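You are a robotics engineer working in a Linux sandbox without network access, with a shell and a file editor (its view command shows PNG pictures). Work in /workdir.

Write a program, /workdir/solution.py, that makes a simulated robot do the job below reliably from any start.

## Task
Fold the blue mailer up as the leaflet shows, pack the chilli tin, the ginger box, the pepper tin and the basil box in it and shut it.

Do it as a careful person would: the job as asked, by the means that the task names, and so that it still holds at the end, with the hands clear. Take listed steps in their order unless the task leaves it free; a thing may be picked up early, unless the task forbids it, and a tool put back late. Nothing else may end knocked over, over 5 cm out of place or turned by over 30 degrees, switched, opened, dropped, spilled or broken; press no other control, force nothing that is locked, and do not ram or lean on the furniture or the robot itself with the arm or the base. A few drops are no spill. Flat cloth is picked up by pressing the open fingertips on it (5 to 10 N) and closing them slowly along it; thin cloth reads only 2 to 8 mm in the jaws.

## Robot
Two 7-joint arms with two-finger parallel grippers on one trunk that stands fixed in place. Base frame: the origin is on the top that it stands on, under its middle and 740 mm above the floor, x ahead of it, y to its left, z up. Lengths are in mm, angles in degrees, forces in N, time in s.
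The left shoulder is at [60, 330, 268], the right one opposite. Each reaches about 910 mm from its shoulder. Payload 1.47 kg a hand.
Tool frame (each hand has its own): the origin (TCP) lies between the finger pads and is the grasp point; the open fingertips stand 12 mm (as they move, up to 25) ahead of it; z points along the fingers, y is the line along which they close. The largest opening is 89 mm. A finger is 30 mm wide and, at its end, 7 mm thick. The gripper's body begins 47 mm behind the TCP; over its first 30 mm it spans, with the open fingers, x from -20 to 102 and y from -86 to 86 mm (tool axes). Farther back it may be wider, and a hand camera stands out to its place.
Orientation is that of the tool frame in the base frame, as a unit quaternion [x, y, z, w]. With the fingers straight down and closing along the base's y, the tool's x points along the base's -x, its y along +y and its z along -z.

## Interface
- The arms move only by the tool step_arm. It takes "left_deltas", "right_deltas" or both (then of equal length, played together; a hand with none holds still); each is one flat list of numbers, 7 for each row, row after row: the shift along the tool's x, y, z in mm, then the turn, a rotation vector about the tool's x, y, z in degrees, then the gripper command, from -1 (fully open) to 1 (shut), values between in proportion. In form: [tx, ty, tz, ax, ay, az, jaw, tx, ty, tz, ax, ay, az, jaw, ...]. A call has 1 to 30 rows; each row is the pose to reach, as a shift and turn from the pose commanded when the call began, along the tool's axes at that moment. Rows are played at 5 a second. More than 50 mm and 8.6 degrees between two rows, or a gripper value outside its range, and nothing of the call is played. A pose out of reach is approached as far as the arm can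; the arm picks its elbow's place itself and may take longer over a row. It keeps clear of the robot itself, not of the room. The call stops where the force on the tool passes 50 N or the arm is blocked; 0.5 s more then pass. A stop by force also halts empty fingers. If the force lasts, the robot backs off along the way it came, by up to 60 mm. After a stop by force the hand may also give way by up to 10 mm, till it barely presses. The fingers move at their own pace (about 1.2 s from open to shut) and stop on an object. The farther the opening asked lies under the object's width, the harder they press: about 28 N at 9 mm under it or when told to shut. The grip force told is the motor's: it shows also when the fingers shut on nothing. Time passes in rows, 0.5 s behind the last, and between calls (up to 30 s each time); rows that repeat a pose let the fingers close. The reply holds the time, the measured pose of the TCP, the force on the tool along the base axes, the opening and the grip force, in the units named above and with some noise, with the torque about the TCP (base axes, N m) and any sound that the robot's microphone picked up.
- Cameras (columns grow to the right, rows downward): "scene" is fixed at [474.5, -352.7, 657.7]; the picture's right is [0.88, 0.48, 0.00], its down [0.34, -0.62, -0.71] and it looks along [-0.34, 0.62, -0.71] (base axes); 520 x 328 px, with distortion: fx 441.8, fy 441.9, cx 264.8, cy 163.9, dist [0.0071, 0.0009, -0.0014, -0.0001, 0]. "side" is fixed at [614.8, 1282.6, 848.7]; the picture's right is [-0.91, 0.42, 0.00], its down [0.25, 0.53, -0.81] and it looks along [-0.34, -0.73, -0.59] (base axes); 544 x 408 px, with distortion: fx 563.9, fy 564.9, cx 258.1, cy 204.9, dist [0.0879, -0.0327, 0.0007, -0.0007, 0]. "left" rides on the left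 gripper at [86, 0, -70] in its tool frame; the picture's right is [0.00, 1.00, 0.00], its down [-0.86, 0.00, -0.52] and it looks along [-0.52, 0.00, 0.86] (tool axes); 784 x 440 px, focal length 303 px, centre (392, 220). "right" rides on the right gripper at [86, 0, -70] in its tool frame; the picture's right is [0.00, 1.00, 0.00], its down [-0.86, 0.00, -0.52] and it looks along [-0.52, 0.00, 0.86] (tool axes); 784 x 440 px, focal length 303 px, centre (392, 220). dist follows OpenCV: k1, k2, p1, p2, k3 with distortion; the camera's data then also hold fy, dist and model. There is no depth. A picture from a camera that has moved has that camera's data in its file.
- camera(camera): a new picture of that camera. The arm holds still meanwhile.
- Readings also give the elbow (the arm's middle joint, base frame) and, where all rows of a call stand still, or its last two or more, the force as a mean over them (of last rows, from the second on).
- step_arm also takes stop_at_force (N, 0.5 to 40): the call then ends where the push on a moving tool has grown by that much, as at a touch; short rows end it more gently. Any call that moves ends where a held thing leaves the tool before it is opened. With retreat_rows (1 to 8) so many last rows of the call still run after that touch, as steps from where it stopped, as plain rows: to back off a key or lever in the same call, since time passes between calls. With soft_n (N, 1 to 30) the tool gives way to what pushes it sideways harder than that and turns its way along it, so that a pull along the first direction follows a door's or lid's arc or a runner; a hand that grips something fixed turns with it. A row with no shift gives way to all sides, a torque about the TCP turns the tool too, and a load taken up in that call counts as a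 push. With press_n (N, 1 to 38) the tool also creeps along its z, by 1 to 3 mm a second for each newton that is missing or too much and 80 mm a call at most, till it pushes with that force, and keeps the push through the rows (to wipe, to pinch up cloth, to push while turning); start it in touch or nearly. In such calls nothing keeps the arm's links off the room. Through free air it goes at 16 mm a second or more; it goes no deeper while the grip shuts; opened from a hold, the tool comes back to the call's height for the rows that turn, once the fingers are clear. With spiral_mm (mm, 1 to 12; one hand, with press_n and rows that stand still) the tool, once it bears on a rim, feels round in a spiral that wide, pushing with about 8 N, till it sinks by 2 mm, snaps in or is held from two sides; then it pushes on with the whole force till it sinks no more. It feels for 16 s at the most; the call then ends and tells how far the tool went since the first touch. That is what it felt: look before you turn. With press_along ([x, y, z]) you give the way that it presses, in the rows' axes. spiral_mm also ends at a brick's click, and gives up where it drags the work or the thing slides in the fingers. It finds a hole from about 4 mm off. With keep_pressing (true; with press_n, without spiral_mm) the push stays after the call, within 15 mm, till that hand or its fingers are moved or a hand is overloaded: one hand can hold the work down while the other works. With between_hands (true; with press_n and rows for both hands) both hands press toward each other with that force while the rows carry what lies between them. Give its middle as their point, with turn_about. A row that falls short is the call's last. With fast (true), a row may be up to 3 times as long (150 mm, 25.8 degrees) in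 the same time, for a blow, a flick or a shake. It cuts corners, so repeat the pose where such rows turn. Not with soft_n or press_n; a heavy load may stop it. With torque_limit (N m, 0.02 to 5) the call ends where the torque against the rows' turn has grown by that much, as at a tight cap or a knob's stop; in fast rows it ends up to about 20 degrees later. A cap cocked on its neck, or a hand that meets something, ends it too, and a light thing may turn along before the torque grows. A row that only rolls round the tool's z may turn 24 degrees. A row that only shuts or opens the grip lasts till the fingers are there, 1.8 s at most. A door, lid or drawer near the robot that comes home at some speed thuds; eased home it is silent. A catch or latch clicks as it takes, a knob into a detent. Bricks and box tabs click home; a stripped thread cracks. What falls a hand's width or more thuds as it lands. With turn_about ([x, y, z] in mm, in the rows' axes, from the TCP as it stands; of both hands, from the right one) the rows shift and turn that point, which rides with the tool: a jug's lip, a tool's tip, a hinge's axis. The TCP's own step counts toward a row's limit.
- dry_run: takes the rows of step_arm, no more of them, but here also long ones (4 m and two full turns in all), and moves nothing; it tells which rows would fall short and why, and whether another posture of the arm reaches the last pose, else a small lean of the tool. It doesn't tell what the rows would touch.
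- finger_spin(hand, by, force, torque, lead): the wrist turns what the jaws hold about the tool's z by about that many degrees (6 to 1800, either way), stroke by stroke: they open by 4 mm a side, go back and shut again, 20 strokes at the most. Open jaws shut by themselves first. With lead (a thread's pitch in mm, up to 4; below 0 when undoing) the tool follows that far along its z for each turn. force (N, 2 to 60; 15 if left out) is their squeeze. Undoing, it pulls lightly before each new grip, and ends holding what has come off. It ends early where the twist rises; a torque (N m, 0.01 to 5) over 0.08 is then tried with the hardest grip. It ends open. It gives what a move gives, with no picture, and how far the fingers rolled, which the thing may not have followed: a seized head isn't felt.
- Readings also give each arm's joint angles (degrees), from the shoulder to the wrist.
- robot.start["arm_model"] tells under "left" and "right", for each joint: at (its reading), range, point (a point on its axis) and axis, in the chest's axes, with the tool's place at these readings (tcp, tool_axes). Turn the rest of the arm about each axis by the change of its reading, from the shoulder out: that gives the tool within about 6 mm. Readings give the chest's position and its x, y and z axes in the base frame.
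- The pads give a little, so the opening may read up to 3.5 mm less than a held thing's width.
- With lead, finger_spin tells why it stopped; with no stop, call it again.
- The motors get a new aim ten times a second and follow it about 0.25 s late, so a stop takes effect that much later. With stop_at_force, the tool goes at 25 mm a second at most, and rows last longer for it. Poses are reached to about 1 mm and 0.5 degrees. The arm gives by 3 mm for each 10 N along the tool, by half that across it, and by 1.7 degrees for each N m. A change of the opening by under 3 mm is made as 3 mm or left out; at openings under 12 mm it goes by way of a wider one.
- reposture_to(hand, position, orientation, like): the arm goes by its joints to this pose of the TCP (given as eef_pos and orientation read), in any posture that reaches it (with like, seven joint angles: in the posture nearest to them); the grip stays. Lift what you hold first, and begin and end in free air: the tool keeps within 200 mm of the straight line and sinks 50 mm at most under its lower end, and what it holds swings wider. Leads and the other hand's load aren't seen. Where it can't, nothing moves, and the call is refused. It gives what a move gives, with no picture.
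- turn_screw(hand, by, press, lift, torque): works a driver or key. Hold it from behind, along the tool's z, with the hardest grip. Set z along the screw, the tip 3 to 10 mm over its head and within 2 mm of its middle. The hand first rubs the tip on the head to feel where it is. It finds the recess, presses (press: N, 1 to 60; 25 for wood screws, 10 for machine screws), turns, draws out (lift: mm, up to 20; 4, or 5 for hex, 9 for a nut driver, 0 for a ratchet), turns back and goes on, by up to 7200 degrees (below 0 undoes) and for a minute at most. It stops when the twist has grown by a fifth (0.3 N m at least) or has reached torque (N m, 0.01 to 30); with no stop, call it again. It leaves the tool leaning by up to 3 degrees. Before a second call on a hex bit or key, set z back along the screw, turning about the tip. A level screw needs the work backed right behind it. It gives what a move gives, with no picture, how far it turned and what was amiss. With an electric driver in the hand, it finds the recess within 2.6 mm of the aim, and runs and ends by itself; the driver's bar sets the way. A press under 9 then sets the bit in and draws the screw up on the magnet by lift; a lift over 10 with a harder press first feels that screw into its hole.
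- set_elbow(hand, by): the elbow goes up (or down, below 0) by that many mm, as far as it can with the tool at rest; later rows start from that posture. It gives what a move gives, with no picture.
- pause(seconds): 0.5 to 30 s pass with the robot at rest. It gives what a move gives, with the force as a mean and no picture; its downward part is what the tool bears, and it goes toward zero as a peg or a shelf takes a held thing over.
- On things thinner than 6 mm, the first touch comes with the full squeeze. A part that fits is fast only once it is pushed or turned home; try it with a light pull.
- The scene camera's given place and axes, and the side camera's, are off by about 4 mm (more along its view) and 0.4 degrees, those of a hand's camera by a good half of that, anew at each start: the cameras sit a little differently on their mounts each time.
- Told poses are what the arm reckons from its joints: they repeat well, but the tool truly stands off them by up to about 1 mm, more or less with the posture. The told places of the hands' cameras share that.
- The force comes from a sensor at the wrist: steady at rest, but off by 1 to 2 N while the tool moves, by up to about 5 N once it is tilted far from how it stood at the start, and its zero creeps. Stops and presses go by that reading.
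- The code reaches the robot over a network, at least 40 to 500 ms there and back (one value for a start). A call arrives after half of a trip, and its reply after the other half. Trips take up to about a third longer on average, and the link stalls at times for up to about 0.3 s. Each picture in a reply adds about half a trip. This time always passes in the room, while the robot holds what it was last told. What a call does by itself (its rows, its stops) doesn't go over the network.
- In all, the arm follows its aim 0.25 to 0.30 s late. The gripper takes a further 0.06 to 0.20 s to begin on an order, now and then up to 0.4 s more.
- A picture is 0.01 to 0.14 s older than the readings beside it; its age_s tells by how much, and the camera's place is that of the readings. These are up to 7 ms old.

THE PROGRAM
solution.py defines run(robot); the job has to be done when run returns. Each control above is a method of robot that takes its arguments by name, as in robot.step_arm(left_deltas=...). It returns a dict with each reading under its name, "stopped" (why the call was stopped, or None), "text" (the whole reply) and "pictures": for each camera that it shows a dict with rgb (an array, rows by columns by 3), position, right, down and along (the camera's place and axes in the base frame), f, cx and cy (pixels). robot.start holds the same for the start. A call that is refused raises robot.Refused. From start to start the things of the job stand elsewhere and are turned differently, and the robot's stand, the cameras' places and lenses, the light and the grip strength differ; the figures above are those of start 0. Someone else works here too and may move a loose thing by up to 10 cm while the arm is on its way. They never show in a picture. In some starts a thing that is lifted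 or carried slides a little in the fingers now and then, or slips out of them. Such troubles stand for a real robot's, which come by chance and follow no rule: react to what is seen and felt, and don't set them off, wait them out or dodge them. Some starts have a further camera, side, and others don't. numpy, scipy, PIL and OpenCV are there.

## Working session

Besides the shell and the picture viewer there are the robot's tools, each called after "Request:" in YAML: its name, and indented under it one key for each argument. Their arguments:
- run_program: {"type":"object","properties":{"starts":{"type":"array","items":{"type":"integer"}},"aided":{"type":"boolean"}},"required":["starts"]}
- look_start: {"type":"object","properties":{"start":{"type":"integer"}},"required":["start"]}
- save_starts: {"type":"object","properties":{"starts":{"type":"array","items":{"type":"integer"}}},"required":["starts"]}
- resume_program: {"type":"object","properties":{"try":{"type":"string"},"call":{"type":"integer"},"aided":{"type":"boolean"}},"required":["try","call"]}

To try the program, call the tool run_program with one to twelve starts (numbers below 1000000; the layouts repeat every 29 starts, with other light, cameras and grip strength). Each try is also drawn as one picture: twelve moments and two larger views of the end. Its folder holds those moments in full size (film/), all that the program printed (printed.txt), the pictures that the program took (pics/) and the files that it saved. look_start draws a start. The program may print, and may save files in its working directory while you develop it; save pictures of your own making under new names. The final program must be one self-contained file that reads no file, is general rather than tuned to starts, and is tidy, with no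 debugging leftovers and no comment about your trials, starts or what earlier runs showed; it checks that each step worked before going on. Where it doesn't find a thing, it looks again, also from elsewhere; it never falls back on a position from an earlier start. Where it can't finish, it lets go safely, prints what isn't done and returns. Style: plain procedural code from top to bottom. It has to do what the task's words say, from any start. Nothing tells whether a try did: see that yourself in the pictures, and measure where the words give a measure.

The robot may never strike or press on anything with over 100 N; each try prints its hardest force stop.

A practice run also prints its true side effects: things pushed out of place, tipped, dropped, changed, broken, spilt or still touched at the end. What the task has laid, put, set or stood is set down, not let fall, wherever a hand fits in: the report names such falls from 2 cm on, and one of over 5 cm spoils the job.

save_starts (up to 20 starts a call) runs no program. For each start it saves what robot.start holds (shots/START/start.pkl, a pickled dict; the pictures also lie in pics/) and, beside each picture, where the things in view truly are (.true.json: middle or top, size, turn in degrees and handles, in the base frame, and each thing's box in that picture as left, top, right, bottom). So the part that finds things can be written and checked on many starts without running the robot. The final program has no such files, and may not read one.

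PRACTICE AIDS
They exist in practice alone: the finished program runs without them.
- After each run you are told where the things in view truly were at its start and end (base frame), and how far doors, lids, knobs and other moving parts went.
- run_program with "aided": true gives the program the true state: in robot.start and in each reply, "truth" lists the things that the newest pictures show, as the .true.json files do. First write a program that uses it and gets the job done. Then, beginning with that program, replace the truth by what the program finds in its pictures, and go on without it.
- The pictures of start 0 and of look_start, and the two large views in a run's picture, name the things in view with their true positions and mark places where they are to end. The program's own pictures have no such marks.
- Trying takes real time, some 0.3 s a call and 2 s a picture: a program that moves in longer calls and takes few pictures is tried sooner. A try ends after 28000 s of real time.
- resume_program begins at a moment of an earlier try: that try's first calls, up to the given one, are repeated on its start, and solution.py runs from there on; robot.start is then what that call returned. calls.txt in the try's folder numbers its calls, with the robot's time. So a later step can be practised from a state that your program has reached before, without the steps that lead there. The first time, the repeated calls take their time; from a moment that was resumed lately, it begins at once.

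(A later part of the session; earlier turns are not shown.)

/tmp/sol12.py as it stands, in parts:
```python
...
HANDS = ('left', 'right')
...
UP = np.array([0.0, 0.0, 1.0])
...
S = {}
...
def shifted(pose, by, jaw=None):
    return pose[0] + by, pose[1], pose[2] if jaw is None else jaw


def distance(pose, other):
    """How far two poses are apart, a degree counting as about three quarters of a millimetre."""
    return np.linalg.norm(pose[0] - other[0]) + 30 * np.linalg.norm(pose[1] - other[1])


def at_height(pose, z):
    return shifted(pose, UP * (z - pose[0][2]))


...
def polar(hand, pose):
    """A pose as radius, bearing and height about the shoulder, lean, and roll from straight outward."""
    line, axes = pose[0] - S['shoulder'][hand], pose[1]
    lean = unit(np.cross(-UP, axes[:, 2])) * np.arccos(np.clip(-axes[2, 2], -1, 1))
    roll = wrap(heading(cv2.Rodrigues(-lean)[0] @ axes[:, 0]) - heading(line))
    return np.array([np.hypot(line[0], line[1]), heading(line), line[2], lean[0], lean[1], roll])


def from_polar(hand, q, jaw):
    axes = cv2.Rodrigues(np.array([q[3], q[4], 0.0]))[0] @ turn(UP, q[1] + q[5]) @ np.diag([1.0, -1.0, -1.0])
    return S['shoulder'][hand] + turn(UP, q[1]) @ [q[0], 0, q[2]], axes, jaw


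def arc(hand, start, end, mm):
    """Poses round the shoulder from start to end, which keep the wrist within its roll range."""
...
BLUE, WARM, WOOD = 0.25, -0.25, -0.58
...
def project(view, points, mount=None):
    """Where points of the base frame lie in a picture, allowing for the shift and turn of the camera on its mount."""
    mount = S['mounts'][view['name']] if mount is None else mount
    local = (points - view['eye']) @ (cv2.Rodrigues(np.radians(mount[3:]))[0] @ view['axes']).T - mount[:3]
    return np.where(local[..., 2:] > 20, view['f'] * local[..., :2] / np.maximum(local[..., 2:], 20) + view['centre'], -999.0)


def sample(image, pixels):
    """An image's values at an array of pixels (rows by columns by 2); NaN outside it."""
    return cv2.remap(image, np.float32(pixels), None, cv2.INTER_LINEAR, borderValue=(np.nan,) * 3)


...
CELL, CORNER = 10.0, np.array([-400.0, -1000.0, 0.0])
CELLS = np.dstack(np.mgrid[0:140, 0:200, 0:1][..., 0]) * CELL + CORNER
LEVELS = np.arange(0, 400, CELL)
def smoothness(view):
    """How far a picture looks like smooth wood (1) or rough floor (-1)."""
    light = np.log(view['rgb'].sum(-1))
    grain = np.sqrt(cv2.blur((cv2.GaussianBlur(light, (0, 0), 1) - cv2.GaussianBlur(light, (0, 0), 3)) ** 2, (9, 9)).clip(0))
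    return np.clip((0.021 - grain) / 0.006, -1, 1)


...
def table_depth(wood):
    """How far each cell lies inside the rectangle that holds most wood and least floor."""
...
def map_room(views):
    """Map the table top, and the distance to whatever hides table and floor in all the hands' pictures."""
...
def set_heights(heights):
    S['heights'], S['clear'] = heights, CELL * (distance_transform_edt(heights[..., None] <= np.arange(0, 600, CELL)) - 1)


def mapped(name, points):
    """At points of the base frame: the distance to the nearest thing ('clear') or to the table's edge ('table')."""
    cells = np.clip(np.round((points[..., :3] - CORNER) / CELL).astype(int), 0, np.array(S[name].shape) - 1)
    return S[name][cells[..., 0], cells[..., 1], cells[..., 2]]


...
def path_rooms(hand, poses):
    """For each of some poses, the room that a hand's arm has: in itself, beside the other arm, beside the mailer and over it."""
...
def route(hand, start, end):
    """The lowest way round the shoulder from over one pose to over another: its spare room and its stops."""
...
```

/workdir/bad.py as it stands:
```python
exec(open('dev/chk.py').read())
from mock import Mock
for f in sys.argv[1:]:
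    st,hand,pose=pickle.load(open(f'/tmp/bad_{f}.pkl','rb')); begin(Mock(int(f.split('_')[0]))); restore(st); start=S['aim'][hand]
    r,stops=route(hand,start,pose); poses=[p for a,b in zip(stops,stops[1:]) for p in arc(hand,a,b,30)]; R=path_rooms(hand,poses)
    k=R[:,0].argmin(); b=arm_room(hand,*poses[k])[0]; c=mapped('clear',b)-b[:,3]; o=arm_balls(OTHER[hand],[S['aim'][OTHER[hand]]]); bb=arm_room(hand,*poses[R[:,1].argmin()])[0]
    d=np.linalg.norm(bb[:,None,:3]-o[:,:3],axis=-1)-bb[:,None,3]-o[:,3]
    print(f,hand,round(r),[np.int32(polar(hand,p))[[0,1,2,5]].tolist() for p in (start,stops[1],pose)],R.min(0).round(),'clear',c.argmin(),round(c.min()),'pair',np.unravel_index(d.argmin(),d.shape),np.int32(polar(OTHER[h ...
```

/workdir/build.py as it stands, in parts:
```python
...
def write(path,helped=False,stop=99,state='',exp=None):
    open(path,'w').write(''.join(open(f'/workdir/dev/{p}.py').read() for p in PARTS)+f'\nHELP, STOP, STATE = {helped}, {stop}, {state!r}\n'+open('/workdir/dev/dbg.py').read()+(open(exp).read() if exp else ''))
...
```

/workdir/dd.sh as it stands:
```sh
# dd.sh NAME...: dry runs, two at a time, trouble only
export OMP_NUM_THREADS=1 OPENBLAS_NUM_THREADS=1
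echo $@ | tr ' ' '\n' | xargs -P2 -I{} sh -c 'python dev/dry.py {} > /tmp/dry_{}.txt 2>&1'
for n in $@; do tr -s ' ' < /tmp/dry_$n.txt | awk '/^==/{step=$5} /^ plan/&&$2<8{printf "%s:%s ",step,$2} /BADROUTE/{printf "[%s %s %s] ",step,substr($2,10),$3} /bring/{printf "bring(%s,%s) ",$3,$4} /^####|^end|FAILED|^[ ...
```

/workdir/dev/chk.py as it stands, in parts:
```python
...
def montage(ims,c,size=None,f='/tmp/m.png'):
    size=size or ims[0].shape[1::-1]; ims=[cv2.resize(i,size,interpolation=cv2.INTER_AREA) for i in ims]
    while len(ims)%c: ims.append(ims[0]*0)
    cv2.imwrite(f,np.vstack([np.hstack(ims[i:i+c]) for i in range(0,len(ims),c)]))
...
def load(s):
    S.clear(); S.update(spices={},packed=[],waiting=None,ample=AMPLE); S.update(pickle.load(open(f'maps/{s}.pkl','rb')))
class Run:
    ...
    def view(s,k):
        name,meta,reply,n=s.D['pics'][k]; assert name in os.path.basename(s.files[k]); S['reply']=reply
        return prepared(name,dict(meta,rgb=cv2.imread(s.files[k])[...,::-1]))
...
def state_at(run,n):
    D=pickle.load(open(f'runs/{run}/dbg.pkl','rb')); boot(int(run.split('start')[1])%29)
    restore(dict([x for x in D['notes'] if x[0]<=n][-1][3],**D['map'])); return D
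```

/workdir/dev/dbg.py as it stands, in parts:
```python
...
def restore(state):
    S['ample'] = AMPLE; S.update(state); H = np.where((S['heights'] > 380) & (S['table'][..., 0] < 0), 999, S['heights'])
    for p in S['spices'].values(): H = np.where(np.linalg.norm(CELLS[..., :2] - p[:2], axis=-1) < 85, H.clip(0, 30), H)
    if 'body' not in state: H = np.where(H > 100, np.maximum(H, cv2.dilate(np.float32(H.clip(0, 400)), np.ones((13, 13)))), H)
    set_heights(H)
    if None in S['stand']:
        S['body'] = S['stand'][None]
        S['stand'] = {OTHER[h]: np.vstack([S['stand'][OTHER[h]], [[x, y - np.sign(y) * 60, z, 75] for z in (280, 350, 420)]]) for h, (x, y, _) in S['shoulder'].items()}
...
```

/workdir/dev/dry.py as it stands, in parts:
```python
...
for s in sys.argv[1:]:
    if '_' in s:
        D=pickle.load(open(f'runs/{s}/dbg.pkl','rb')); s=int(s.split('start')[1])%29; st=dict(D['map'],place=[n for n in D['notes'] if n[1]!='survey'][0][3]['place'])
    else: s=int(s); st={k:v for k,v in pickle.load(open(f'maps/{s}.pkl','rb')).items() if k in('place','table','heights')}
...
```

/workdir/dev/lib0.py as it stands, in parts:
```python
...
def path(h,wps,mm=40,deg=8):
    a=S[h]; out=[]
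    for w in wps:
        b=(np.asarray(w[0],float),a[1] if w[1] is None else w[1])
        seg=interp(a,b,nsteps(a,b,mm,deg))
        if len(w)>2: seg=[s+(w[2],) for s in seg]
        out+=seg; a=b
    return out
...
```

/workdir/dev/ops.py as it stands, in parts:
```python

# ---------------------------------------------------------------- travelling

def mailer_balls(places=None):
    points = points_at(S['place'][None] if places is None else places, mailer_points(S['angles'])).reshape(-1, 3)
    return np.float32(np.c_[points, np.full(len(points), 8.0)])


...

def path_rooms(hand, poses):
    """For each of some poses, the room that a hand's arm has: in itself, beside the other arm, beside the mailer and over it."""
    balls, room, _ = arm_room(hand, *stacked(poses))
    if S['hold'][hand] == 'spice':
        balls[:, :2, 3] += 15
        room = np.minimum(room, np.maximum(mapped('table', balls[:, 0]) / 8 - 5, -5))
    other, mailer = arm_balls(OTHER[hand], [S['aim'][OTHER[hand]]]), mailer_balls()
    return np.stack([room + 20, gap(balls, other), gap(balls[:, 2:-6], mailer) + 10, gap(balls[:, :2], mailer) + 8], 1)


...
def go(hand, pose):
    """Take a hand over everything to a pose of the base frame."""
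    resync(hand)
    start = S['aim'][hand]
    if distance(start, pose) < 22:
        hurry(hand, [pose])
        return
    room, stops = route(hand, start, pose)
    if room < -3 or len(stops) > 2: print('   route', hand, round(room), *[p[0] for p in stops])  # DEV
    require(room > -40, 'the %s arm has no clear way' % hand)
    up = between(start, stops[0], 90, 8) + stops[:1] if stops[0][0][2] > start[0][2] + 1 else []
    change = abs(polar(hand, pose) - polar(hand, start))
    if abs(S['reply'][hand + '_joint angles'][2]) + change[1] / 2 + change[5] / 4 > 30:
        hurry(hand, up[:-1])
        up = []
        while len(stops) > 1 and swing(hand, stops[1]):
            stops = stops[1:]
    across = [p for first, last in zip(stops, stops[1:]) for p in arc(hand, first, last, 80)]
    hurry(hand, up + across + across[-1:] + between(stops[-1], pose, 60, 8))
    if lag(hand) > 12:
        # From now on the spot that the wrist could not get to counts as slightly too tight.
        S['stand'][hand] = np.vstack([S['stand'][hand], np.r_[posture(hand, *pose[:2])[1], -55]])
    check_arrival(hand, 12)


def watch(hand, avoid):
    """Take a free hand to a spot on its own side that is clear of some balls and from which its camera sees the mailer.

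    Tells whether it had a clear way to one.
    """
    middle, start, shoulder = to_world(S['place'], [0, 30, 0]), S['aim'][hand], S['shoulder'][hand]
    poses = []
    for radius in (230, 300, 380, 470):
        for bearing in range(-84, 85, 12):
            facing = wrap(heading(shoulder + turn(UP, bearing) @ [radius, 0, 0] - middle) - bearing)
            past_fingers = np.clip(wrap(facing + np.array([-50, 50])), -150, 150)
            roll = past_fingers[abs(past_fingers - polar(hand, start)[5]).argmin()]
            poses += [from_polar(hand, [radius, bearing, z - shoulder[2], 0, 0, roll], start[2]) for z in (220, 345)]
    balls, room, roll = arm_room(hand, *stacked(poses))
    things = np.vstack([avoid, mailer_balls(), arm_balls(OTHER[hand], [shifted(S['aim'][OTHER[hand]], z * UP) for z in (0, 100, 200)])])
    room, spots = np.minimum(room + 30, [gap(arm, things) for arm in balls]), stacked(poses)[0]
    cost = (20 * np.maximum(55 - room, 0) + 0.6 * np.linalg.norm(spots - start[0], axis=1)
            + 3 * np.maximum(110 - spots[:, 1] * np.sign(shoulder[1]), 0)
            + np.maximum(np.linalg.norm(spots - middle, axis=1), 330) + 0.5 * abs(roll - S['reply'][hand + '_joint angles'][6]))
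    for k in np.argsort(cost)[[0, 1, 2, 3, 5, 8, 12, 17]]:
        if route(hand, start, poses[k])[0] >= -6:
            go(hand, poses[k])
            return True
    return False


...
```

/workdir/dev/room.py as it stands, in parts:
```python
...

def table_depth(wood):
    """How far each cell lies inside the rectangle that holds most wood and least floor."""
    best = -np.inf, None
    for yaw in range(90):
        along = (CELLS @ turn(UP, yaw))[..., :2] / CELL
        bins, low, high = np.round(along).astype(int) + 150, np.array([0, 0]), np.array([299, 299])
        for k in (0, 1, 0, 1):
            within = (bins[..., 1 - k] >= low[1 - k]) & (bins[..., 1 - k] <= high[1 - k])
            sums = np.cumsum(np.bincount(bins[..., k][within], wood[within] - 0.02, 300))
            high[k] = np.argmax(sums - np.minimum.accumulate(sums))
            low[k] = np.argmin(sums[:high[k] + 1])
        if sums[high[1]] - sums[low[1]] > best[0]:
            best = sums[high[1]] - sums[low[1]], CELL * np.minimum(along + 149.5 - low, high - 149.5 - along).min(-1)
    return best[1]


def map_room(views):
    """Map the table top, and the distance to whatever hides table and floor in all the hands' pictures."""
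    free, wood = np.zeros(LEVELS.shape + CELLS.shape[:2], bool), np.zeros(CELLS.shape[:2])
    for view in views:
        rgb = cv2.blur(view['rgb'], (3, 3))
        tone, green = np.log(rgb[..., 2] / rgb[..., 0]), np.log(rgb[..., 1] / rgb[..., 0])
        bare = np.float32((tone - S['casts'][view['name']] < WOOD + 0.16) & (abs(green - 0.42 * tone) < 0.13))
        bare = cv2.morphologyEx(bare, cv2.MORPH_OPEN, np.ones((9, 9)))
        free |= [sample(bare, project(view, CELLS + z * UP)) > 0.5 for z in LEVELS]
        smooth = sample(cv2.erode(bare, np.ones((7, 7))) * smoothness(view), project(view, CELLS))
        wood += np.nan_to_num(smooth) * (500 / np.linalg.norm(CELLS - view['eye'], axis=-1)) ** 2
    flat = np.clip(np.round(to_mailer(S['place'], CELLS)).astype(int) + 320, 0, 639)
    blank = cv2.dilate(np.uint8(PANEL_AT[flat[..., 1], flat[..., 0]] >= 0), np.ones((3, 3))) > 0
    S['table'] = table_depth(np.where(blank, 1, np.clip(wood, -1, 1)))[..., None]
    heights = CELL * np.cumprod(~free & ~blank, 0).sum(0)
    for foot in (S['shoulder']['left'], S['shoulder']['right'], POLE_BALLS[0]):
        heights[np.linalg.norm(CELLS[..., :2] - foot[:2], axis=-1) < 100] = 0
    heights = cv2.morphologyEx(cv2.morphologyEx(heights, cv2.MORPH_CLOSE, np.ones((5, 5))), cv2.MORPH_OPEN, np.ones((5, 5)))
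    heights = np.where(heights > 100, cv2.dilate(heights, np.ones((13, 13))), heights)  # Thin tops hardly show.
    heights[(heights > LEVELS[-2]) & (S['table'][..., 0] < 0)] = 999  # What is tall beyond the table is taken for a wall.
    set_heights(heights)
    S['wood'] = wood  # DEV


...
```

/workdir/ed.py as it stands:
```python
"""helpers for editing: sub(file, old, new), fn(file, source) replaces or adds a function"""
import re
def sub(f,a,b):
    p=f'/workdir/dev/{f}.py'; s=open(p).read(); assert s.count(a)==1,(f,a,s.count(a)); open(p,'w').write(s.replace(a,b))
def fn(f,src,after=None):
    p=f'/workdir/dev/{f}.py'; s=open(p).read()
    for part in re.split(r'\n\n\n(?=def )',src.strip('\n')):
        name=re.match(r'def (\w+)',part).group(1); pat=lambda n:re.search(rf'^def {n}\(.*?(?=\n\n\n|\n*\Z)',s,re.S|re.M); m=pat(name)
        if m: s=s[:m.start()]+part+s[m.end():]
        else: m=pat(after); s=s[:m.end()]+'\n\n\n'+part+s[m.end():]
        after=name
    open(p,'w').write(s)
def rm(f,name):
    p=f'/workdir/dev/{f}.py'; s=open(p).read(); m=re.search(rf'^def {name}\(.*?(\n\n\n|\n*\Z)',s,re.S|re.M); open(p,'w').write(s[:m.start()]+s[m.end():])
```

View /tmp/m.png

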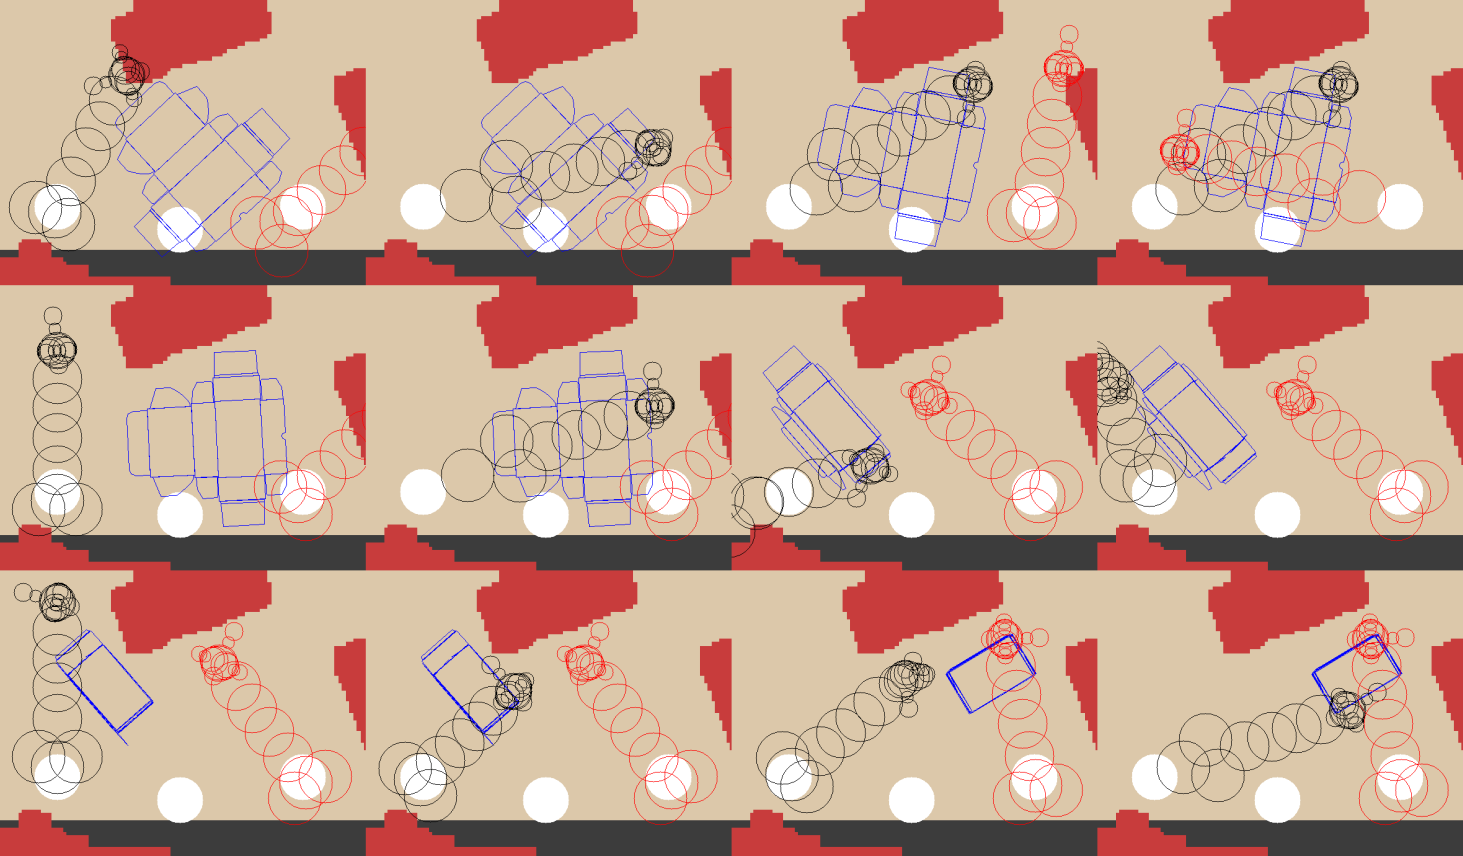

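```bash
cd /workdir && sed -n 61,84p dev/chk.py | cut -c1-260; sed -n 1,62p dev/vis.py
```

```text
SURV=[11,20,27,28,15,24,0,21,147,26]
def setpose(n,p):
    if n not in HANDS: return
    y=unit(p['right']); z=unit(.856*np.array(p['along'])-.517*np.array(p['down'])); R=np.c_[np.cross(y,z),y,z]
    S['reply']=dict(S['reply'],**{n+'_eef_pos':p['position']-R@[86,0,-70],n+'_orientation':Rotation.from_matrix(R).as_quat(),n+'_opening':0.0})
def load(s):
    S.clear(); S.update(spices={},packed=[],waiting=None,ample=AMPLE); S.update(pickle.load(open(f'maps/{s}.pkl','rb')))
class Run:
    def __init__(s,name):
        s.dir=glob.glob(f'runs/{name}')[0]; s.D=pickle.load(open(s.dir+'/dbg.pkl','rb'))
        s.files=sorted(glob.glob(s.dir+'/pics/*.png'),key=lambda f:int(os.path.basename(f).split('_')[0]))[-len(s.D['pics']):]
    def view(s,k):
        name,meta,reply,n=s.D['pics'][k]; assert name in os.path.basename(s.files[k]); S['reply']=reply
        return prepared(name,dict(meta,rgb=cv2.imread(s.files[k])[...,::-1]))
    def at(s,i):
        e=s.D['sees'][i]
        if S.get('run')!=s.dir: S.clear(); restore(dict(s.D['map'],run=s.dir))
        S.update(copy.deepcopy(e['S'])); m=e['truth'].get('blue mailer')
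        return e,[s.view(k) for k in e['pics']],m and np.r_[m['centre'][:2],S['place'][2]+wrap(m['yaw']-S['place'][2])],{TN[n[12:]]:t['now'] for n,t in e['truth'].items() if 'now' in t}
def plan_view(places=(),poses={},k=0.6):
    """top view: x up, y left"""
    P=lambda p:(int((700-p[1])*k),int((750-p[0])*k))
    g=np.dstack([*np.meshgrid(750-np.arange(int(1000*k))/k,700-np.arange(int(1400*k))/k,indexing='ij'),np.zeros((int(1000*k),int(1400*k)))])
    im=np.full(g.shape,60,np.uint8); im[mapped('table',g)>0]=(170,200,220); im[mapped('clear',g)<0]=(60,60,200)


# ---------------------------------------------------------------- pictures

BLUE, WARM, WOOD = 0.25, -0.25, -0.58


def prepared(name, shot):
    """A picture made ready for measuring. Its tone is high on blue card and low on wood and cut edges."""
    rgb, f, centre = np.ascontiguousarray(shot['rgb']), shot['f'], np.array([shot['cx'], shot['cy']]) - 0.5
    if shot.get('dist') is not None:
        lens, plain = (np.array([[f, 0, centre[0]], [0, fy, centre[1]], [0, 0, 1]]) for fy in (shot['fy'], f))
        rgb = cv2.undistort(rgb, lens, np.array(shot['dist'], float), None, plain)
    rgb = cv2.GaussianBlur(np.float32(rgb), (0, 0), 0.6) + 3
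    arms = [arm_room(hand, *measured(hand))[0] for hand in HANDS]
    parts = [arm[:8] if hand == name else arm for hand, arm in zip(HANDS, arms)] + [(arm[:2] + arm[2:4]) / 2 for arm in arms]
    balls = np.vstack([np.vstack(parts) + [0, 0, 0, 4], S['body']])
    return dict(name=name, rgb=rgb, tone=np.log(rgb[..., 2] / rgb[..., 0]), f=f, centre=centre, balls=balls,
                eye=np.array(shot['position'], float), axes=np.array([shot['right'], shot['down'], shot['along']], float))


def pictures(names):
    return [prepared(name, S['robot'].camera(camera=name)['pictures'][name]) for name in names if name in S['mounts']]


def project(view, points, mount=None):
    """Where points of the base frame lie in a picture, allowing for the shift and turn of the camera on its mount."""
    mount = S['mounts'][view['name']] if mount is None else mount
    local = (points - view['eye']) @ (cv2.Rodrigues(np.radians(mount[3:]))[0] @ view['axes']).T - mount[:3]
    return np.where(local[..., 2:] > 20, view['f'] * local[..., :2] / np.maximum(local[..., 2:], 20) + view['centre'], -999.0)


def sample(image, pixels):
    """An image's values at an array of pixels (rows by columns by 2); NaN outside it."""
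    return cv2.remap(image, np.float32(pixels), None, cv2.INTER_LINEAR, borderValue=(np.nan,) * 3)


def tone_at(view, pixels):
    return sample(view['tone'], pixels) - S['casts'][view['name']]


def behind_robot(view, points):
    rays, centres = points - view['eye'], view['balls'][:, :3] - view['eye']
    length = np.linalg.norm(rays, axis=-1, keepdims=True)
    ahead = rays / length @ centres.T
    nearest = np.clip(ahead, 0, length)
    return (np.sum(centres ** 2, 1) - 2 * nearest * ahead + nearest ** 2 < view['balls'][:, 3] ** 2).any(-1)


# ---------------------------------------------------------------- finding the mailer

def blank_edges():
    """Points along the panels' outlines: their panel's number, place, outward way and whether the card is cut there."""
    found = []
    for k, (name, (parent, _, _, outline)) in enumerate(PANELS.items()):
        joined = [np.float32(panel[3]) for other, panel in PANELS.items() if other == parent or panel[0] == name]
        for a, b in zip(np.array(outline), np.roll(outline, -1, 0)):
            out, count = unit([b[1] - a[1], a[0] - b[0]]), int(np.linalg.norm(b - a) / 6)
            for point in np.linspace(a, b, count + 2)[1:-1]:
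                cut = all(cv2.pointPolygonTest(other, tuple(point + out), False) < 0 for other in joined)
                found.append([k, *point, 1.5, *out, 0, cut])
    found = np.array(found)
```

```bash
cd /workdir && export OMP_NUM_THREADS=1 OPENBLAS_NUM_THREADS=1 && python - <<'E'
from ed import *
fn('room','''def bare_parts(view):
    """Where a picture has the colour of table or floor."""
    rgb = cv2.blur(view['rgb'], (3, 3))
    tone, green = np.log(rgb[..., 2] / rgb[..., 0]), np.log(rgb[..., 1] / rgb[..., 0])
    bare = np.float32((tone - S['casts'][view['name']] < WOOD + 0.16) & (abs(green - 0.42 * tone) < 0.13))
    return cv2.morphologyEx(bare, cv2.MORPH_OPEN, np.ones((9, 9)))
''','table_depth')
fn('room','''def open_floor(view):
    """The cells beyond the table under which a picture shows the floor."""
    floor = cv2.erode(bare_parts(view), np.ones((9, 9))) * -cv2.blur(smoothness(view), (15, 15))
    return np.any([(sample(floor, project(view, CELLS - depth * UP)) > 0.3) & (S['table'][..., 0] < 0)
                   & (mapped('table', CELLS + (view['eye'] - CELLS) * depth / (depth + view['eye'][2])) < -30)
                   for depth in range(0, 701, 100)], 0)
''','bare_parts')
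sub('room',"""        rgb = cv2.blur(view['rgb'], (3, 3))
        tone, green = np.log(rgb[..., 2] / rgb[..., 0]), np.log(rgb[..., 1] / rgb[..., 0])
        bare = np.float32((tone - S['casts'][view['name']] < WOOD + 0.16) & (abs(green - 0.42 * tone) < 0.13))
        bare = cv2.morphologyEx(bare, cv2.MORPH_OPEN, np.ones((9, 9)))
""","""        bare = bare_parts(view)
""")
sub('room',"heights = CELL * np.cumprod(~free & ~blank, 0).sum(0)","heights = CELL * np.cumprod(~free & ~blank & ~np.any([open_floor(view) for view in views], 0), 0).sum(0)")
E
cat > remap.py <<'E'
# remap.py RUN...: maps again from the survey pictures -> maps/RUN.pkl and /tmp/m.png
exec(open('dev/chk.py').read())
ims=[]
for r in sys.argv[1:]:
    R=Run(r); state_at(r,40); rep=S['reply']; n=[x for x in R.D['notes'] if x[1]!='survey'][0][0]
    V=[R.view(k) for k,p in enumerate(R.D['pics']) if p[3]<=n and p[0] in HANDS]
    map_room(V)
    for p in S['spices'].values(): set_heights(np.where(np.linalg.norm(CELLS[..., :2] - p[:2], axis=-1) < 85, S['heights'].clip(0, 30), S['heights']))
    pickle.dump({k:S[k] for k in ('place','table','heights','body')},open(f'maps/{r}.pkl','wb')); H=S['heights']
    im=cv2.applyColorMap(np.uint8(np.clip(H,0,400)*.5),cv2.COLORMAP_JET); im[H==0]=np.where(S['table'][H==0]>0,200,60); im[H>500]=(0,0,110)
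    for y in (67,100,133): cv2.circle(im,(y,46 if y!=100 else 40),6,(255,255,255),-1)
    ims.append(cv2.putText(cv2.resize(im[::-1,::-1],None,fx=2,fy=2,interpolation=0),r[9:],(5,20),0,.6,(255,255,255)))
montage(ims,4)
E
python remap.py 067_start{11,28,20,27,15,24,1,3,4,6} 066_start7 066_start8
```

```text
Traceback (most recent call last):
  File "/workdir/remap.py", line 7, in <module>
    map_room(V)
    ~~~~~~~~^^^
  File "/tmp/sol3.py", line 611, in map_room
    flat = np.clip(np.round(to_mailer(S['place'], CELLS)).astype(int) + 320, 0, 639)
                                      ~^^^^^^^^^
KeyError: 'place'
```

View /tmp/m.png

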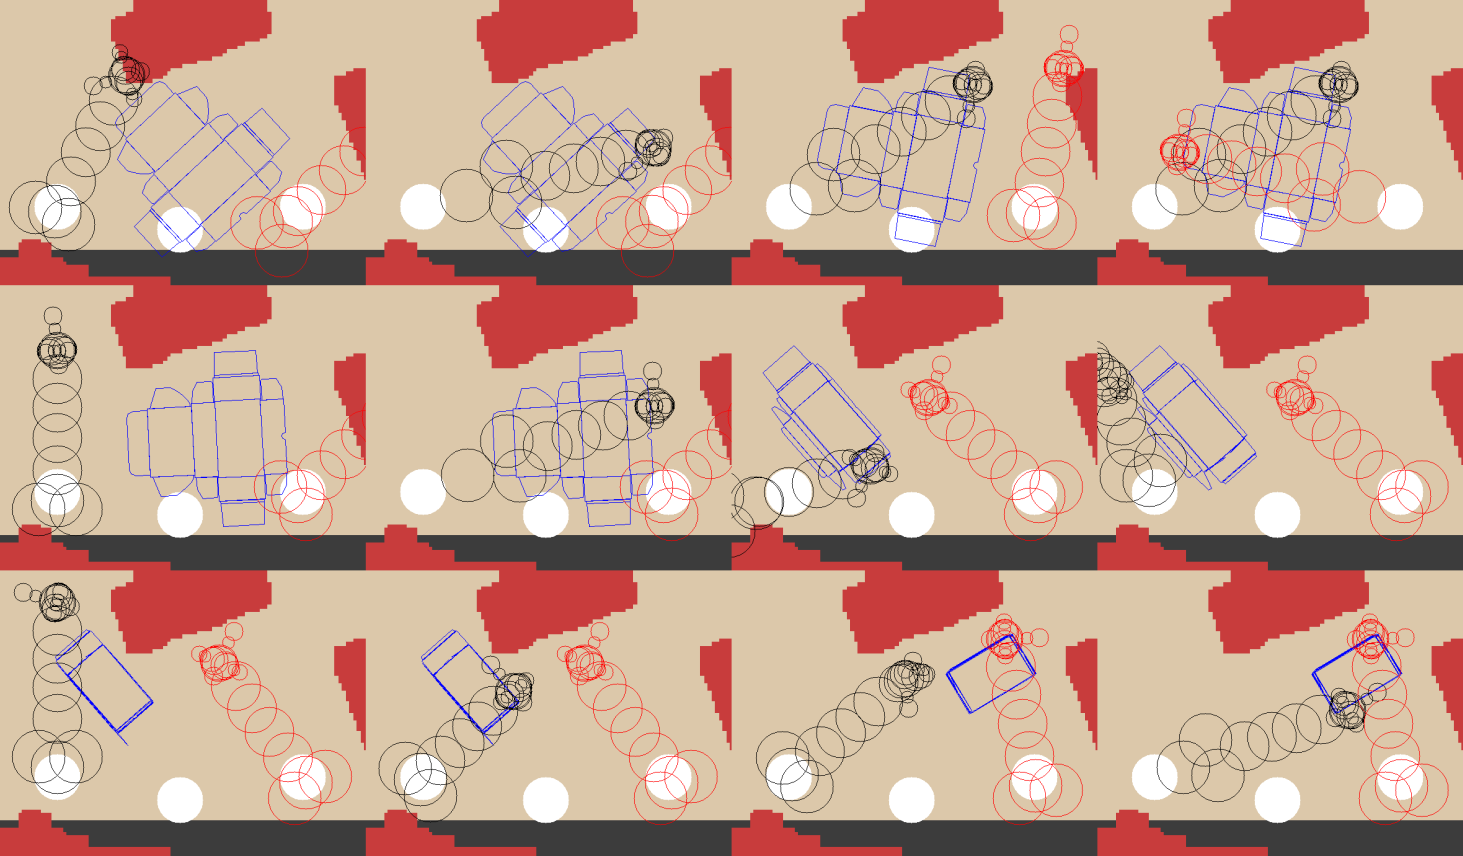

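```bash
cd /workdir && export OMP_NUM_THREADS=1 OPENBLAS_NUM_THREADS=1 && sed -i "s/    R=Run(r); state_at(r,40); rep=S\['reply'\]; \(n=.*\)$/    R=Run(r); \1; state_at(r,n)/" remap.py && python remap.py 067_start{11,28,20,27,15,24,1,3,4,6} 066_start7 066_start8 && echo ok
```

```text
ok
```

View /tmp/m.png

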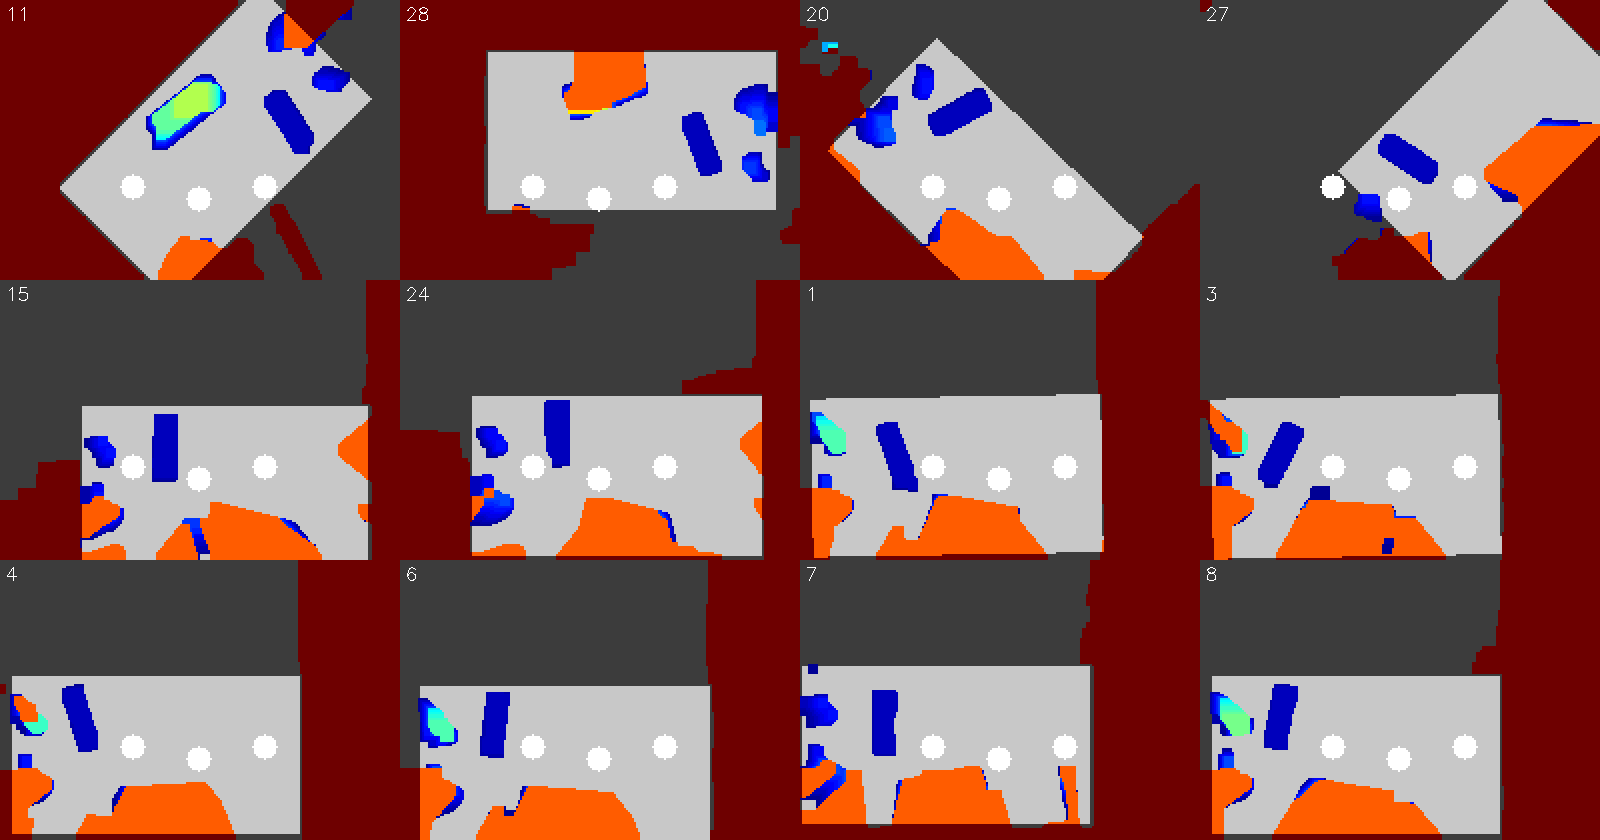

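```bash
cd /workdir && export OMP_NUM_THREADS=1 OPENBLAS_NUM_THREADS=1 && python - <<'E'
from ed import *
rm('room','open_floor')
sub('room',"heights = CELL * np.cumprod(~free & ~blank & ~np.any([open_floor(view) for view in views], 0), 0).sum(0)","heights = CELL * np.cumprod(~free & ~blank, 0).sum(0)")
sub('room','''def table_depth(wood):
    """How far each cell lies inside the rectangle that holds most wood and least floor."""''','''def table_sides(wood):
    """How far each cell lies inside each side of the rectangle that holds most wood and least floor."""''')
sub('room',"CELL * np.minimum(along + 149.5 - low, high - 149.5 - along).min(-1)","CELL * np.dstack([along + 149.5 - low, high - 149.5 - along])")
sub('room',"""    S['table'] = table_depth(np.where(blank, 1, np.clip(wood, -1, 1)))[..., None]
""","""    sides = table_sides(np.where(blank, 1, np.clip(wood, -1, 1)))
    S['table'] = sides.min(-1, keepdims=True)
""")
sub('room',"""    heights[(heights > LEVELS[-2]) & (S['table'][..., 0] < 0)] = 999  # What is tall beyond the table is taken for a wall.
""","""    for side in np.moveaxis(sides, -1, 0):
        beyond = heights[(abs(side + 100) < 50) & (np.sum(sides < 0, -1) == 1)]
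        if np.sum(beyond == 0) < len(beyond) / 3:
            heights[(side < 0) & (heights > LEVELS[-2])] = 999  # Where no floor shows beyond the table, a wall stands.
""")
s=open('dev/dry.py').read().replace("    if '_' in s:\n","    if os.path.exists(f'maps/{s}.pkl') and '_' in s: st=pickle.load(open(f'maps/{s}.pkl','rb')); s=int(s.split('start')[1])%29\n    elif '_' in s:\n"); open('dev/dry.py','w').write(s)
E
sed -i 's/fx=2,fy=2/fx=1.3,fy=1.3/; s/^montage(ims,4)/montage(ims,4); print("ok")/' remap.py; python remap.py 067_start{11,28,20,27,15,24,1,3,4,6} 066_start7 066_start8
```

```text
ok
```

View /tmp/m.png

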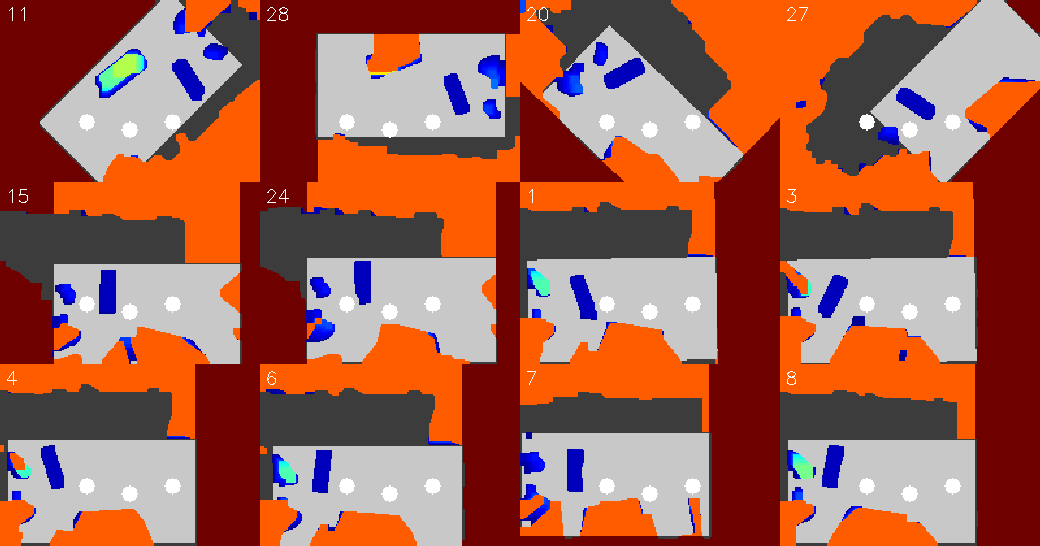

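```bash
cd /workdir && timeout 575 sh dd.sh 067_start28 067_start11 067_start15 066_start7
```

```text
######## 28; [raise_front 28_14 -22]  hemmed left;  hemmed left; [raise_front 28_24 -51] raise front: the right arm has no clear way; [raise_front 28_28 -20] [raise_front 28_43 -38]  hemmed left;  hemmed left;  hemmed left; [raise_front 28_145 -26] [fold_ears 28_223 -38] [roll_second_wall 28_300 -35] [fold_wing 28_399 -13] [tip_flap 28_437 -23] [tip_flap 28_448 -15] end 479 86 932; 
######## 11; raise_front:-2 crease_back:-1 [crease_back 11_157 -27] [raise_front 11_171 -22] fold_ears:4 [fold_ears 11_250 -32] raise_strip:7 bring(-71,8) [pack 11_421 -14] [tip_flap 11_513 -17] end 552 108 1092; 
######## 15; [raise_front 15_11 -13] [raise_strip 15_142 -17] [fold_ears 15_171 -17] [roll_first_wall 15_203 -14] bring(-2,-13)  hemmed right; end 428 77 843; 
######## 7; [fold_wing 7_294 -40] fold wing: the right arm has no clear way; end 343 59 675; 
```

```bash
cd /workdir && export OMP_NUM_THREADS=1 OPENBLAS_NUM_THREADS=1 && python - <<'E'
from ed import *
sub('dbg',"""H = np.where((S['heights'] > 380) & (S['table'][..., 0] < 0), 999, S['heights'])""","H = S['heights']")
fn('ops','''def way_by(hand, ends, detours, tight):
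    """A way from over one pose to over another: its spare room, its stops and its toll.

    Each end has a detour: the height to rise to, and the change of radius, bearing, height and roll from there.
    """
    above, over = (at_height(pose, max(detour[0], pose[0][2])) for pose, detour in zip(ends, detours))
    away = [np.clip(polar(hand, pose) + np.insert(detour[1:], 3, [0, 0]), [245, -180, -190, -9, -9, -175], [800, 180, 120, 9, 9, 175])
            for pose, detour in zip((above, over), detours) if detour[1:].any()]
    stops = [above] + [from_polar(hand, q, over[2]) for q in away] + [over]
    poses = [shifted(p, 0, max(above[2], over[2])) for first, last in zip(stops, stops[1:]) for p in arc(hand, first, last, 30)]
    apart = np.array([[distance(at_height(pose, 0), at_height(other, 0)) for other in ends] for pose in poses])
    rooms = (path_rooms(hand, poses) - np.minimum((tight + apart[..., None] / 8).min(1), 20)).min(1)
    return rooms.min(), stops, np.sum(1 + np.exp(-rooms / 5))
''','path_rooms')
fn('ops','''def route(hand, start, end, trials=0):
    """The lowest clear way round the shoulder from over one pose to over another: its spare room and its stops.

    If no plain way is clear, the best one is varied in some trials.
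    """
    tight, best = path_rooms(hand, [start, end]) + [-3, -3, -3, 99], None
    plain = [(height, out, aside, 0, 0) for height in DETOURS[0] for out in DETOURS[1] for aside in DETOURS[2]]
    for detour in sorted(plain, key=lambda d: d[0] + abs(d[1]) + 4 * abs(d[2]) + 100 * any(d[1:])):
        way = way_by(hand, (start, end), np.array([detour] * 2), tight)
        if best is None or way[0] > min(best[0] + 3, -3):
            best, detours = way, np.array([detour] * 2)
        if best[0] >= -3:
            break
    dice = np.random.default_rng(0)
    for _ in range(trials if best[0] < -6 else 0):
        varied = np.where(dice.random((2, 5)) < 0.25, np.transpose([dice.choice(values, 2) for values in DETOURS]), detours)
        way = way_by(hand, (start, end), varied, tight)
        if way[2] < best[2]:
            best, detours = way, varied
    return best[:2]
''')
sub('ops',"""# ---------------------------------------------------------------- travelling

""","""# ---------------------------------------------------------------- travelling

DETOURS = (80, 125, 170, 230, 295, 345), (0, 90, -90, -170, -350), (0, 20, -20, 45, -45), (0, 0, 90, -90, -200), (0, 0, 45, -45, 90, -90)


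""")
sub('ops',"""    room, stops = route(hand, start, pose)
    if room < -3 or len(stops) > 2: print""","""    room, stops = route(hand, start, pose, 600)
    if room < -3 or len(stops) > 2: print""")
sub('ops',"""    for k in np.argsort(cost)[[0, 1, 2, 3, 5, 8, 12, 17]]:
        if route(hand, start, poses[k])[0] >= -6:""","""    for k, trials in zip(np.argsort(cost)[[0, 1, 2, 3, 5, 8, 12, 17, 0, 2, 8]], [0] * 8 + [600] * 3):
        if route(hand, start, poses[k], trials)[0] >= (-15 if trials else -6):""")
E
timeout 575 sh dd.sh 067_start28 067_start11 066_start7
```

```text
######## 28; [raise_front 28_31 -23] [raise_front 28_46 -23] [raise_front 28_60 -29] [crease_back 28_122 -13] [tip_flap 28_443 -15] end 475 78 936; 
######## 11; [raise_front 11_20 -20] [raise_front 11_29 -20] crease_back:1 [tip_flap 11_372 -16] [tip_flap 11_384 -15] end 421 83 826; 
######## 7; [fold_wing 7_294 -33] end 341 58 672; 
```

```bash
cd /workdir && export OMP_NUM_THREADS=1 OPENBLAS_NUM_THREADS=1 && sed -i 's/route(hand,start,pose)/route(hand,start,pose,600)/' bad.py; python bad.py 28_31 28_46 28_60 11_20 7_294 11_372| tr -s ' ' | cut -c1-220; python - <<'E'
import cv2,numpy as np
ims=[cv2.imread(f'/tmp/bad_{n}.png') for n in ('28_60','7_294')]
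ims=[np.hstack([i[80:540,130:720],i[80:540,840+130:840+720]]) for i in ims]
cv2.imwrite('/tmp/m.png',cv2.resize(np.hstack(ims),None,fx=.55,fy=.55,interpolation=cv2.INTER_AREA))
E
grep -A8 fold_wing /tmp/dry_066_start7.txt | tr -s ' ' | cut -c1-150 | head -20
```

```text
28_31 right 4 [[300, -48, -47, 21], [300, -3, -47, -23], [609, 76, -221, -87]] [ 24. 39. 244. 199.] clear 9 123 pair (13, 17) [380 24 77]
28_46 left 23 [[380, 24, 77, -5], [289, 4, -122, -5], [664, -69, -221, 72]] [ 43. 101. 145. 99.] clear 9 23 pair (14, 20) [380 -48 -47]
28_60 right 15 [[380, -48, -47, -79], [380, -3, -47, -124], [544, 71, -221, 34]] [ 35. 75. 190. 144.] clear 9 15 pair (13, 16) [380 -12 77]
11_20 right 2 [[380, 0, -48, 25], [245, 45, -190, 115], [315, 132, -222, -146]] [ 21. 190. 98. 52.] clear 8 1 pair (13, 2) [380 -36 76]
7_294 right 1 [[470, 12, 77, -19], [470, 12, 77, 25], [397, 55, 11, 127]] [28. 21. 76. 30.] clear 19 8 pair (9, 14) [582 -37 -91]
11_372 left 11 [[387, -50, -112, -131], [387, -70, -38, -41], [502, -71, -162, 19]] [52. 72. 53. 31.] clear 2 58 pair (13, 15) [380 24 76]
== 266 t=524 cpu=19 fold_wing 1
 way 15867 14925 38 23 8 [347.7 65.2 902.9] 27
 plan 20 left (array([-64., 64., 218.]), 180) [1]
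 route right 2 [ 489.4 -138.7 220. ] [ 528.9 -297.1 220. ] [ 507.3 -138.3 280. ] [414.8 3.1 280. ]
 route left -4 [415.1 158.1 230. ] [334.1 197.4 230. ] [155.1 43.6 230. ] [183.5 -41.9 230. ]
== 288 t=568 cpu=30 fold_wing -1
 plan 21 left (array([ 64., 64., 218.]), 0) [1]
 ahead left -28
 BADROUTE /tmp/bad_7_294 -33
 route right 1 [ 519.7 -232.2 345. ] [ 519.7 -232.2 345. ] [ 385. -100.6 295. ] [287. -3.3 295. ]
== 306 t=602 cpu=36 tip_flap 
 plan 15 left (array([119. , -22. , 86.3]), 0) [1 0 1]
 route left 4 [489.4 138.9 220. ] [528.9 297.3 220. ] [505.3 144.2 280. ] [414.8 3.1 280. ]
== 324 t=632 cpu=37 fold_flap 
```

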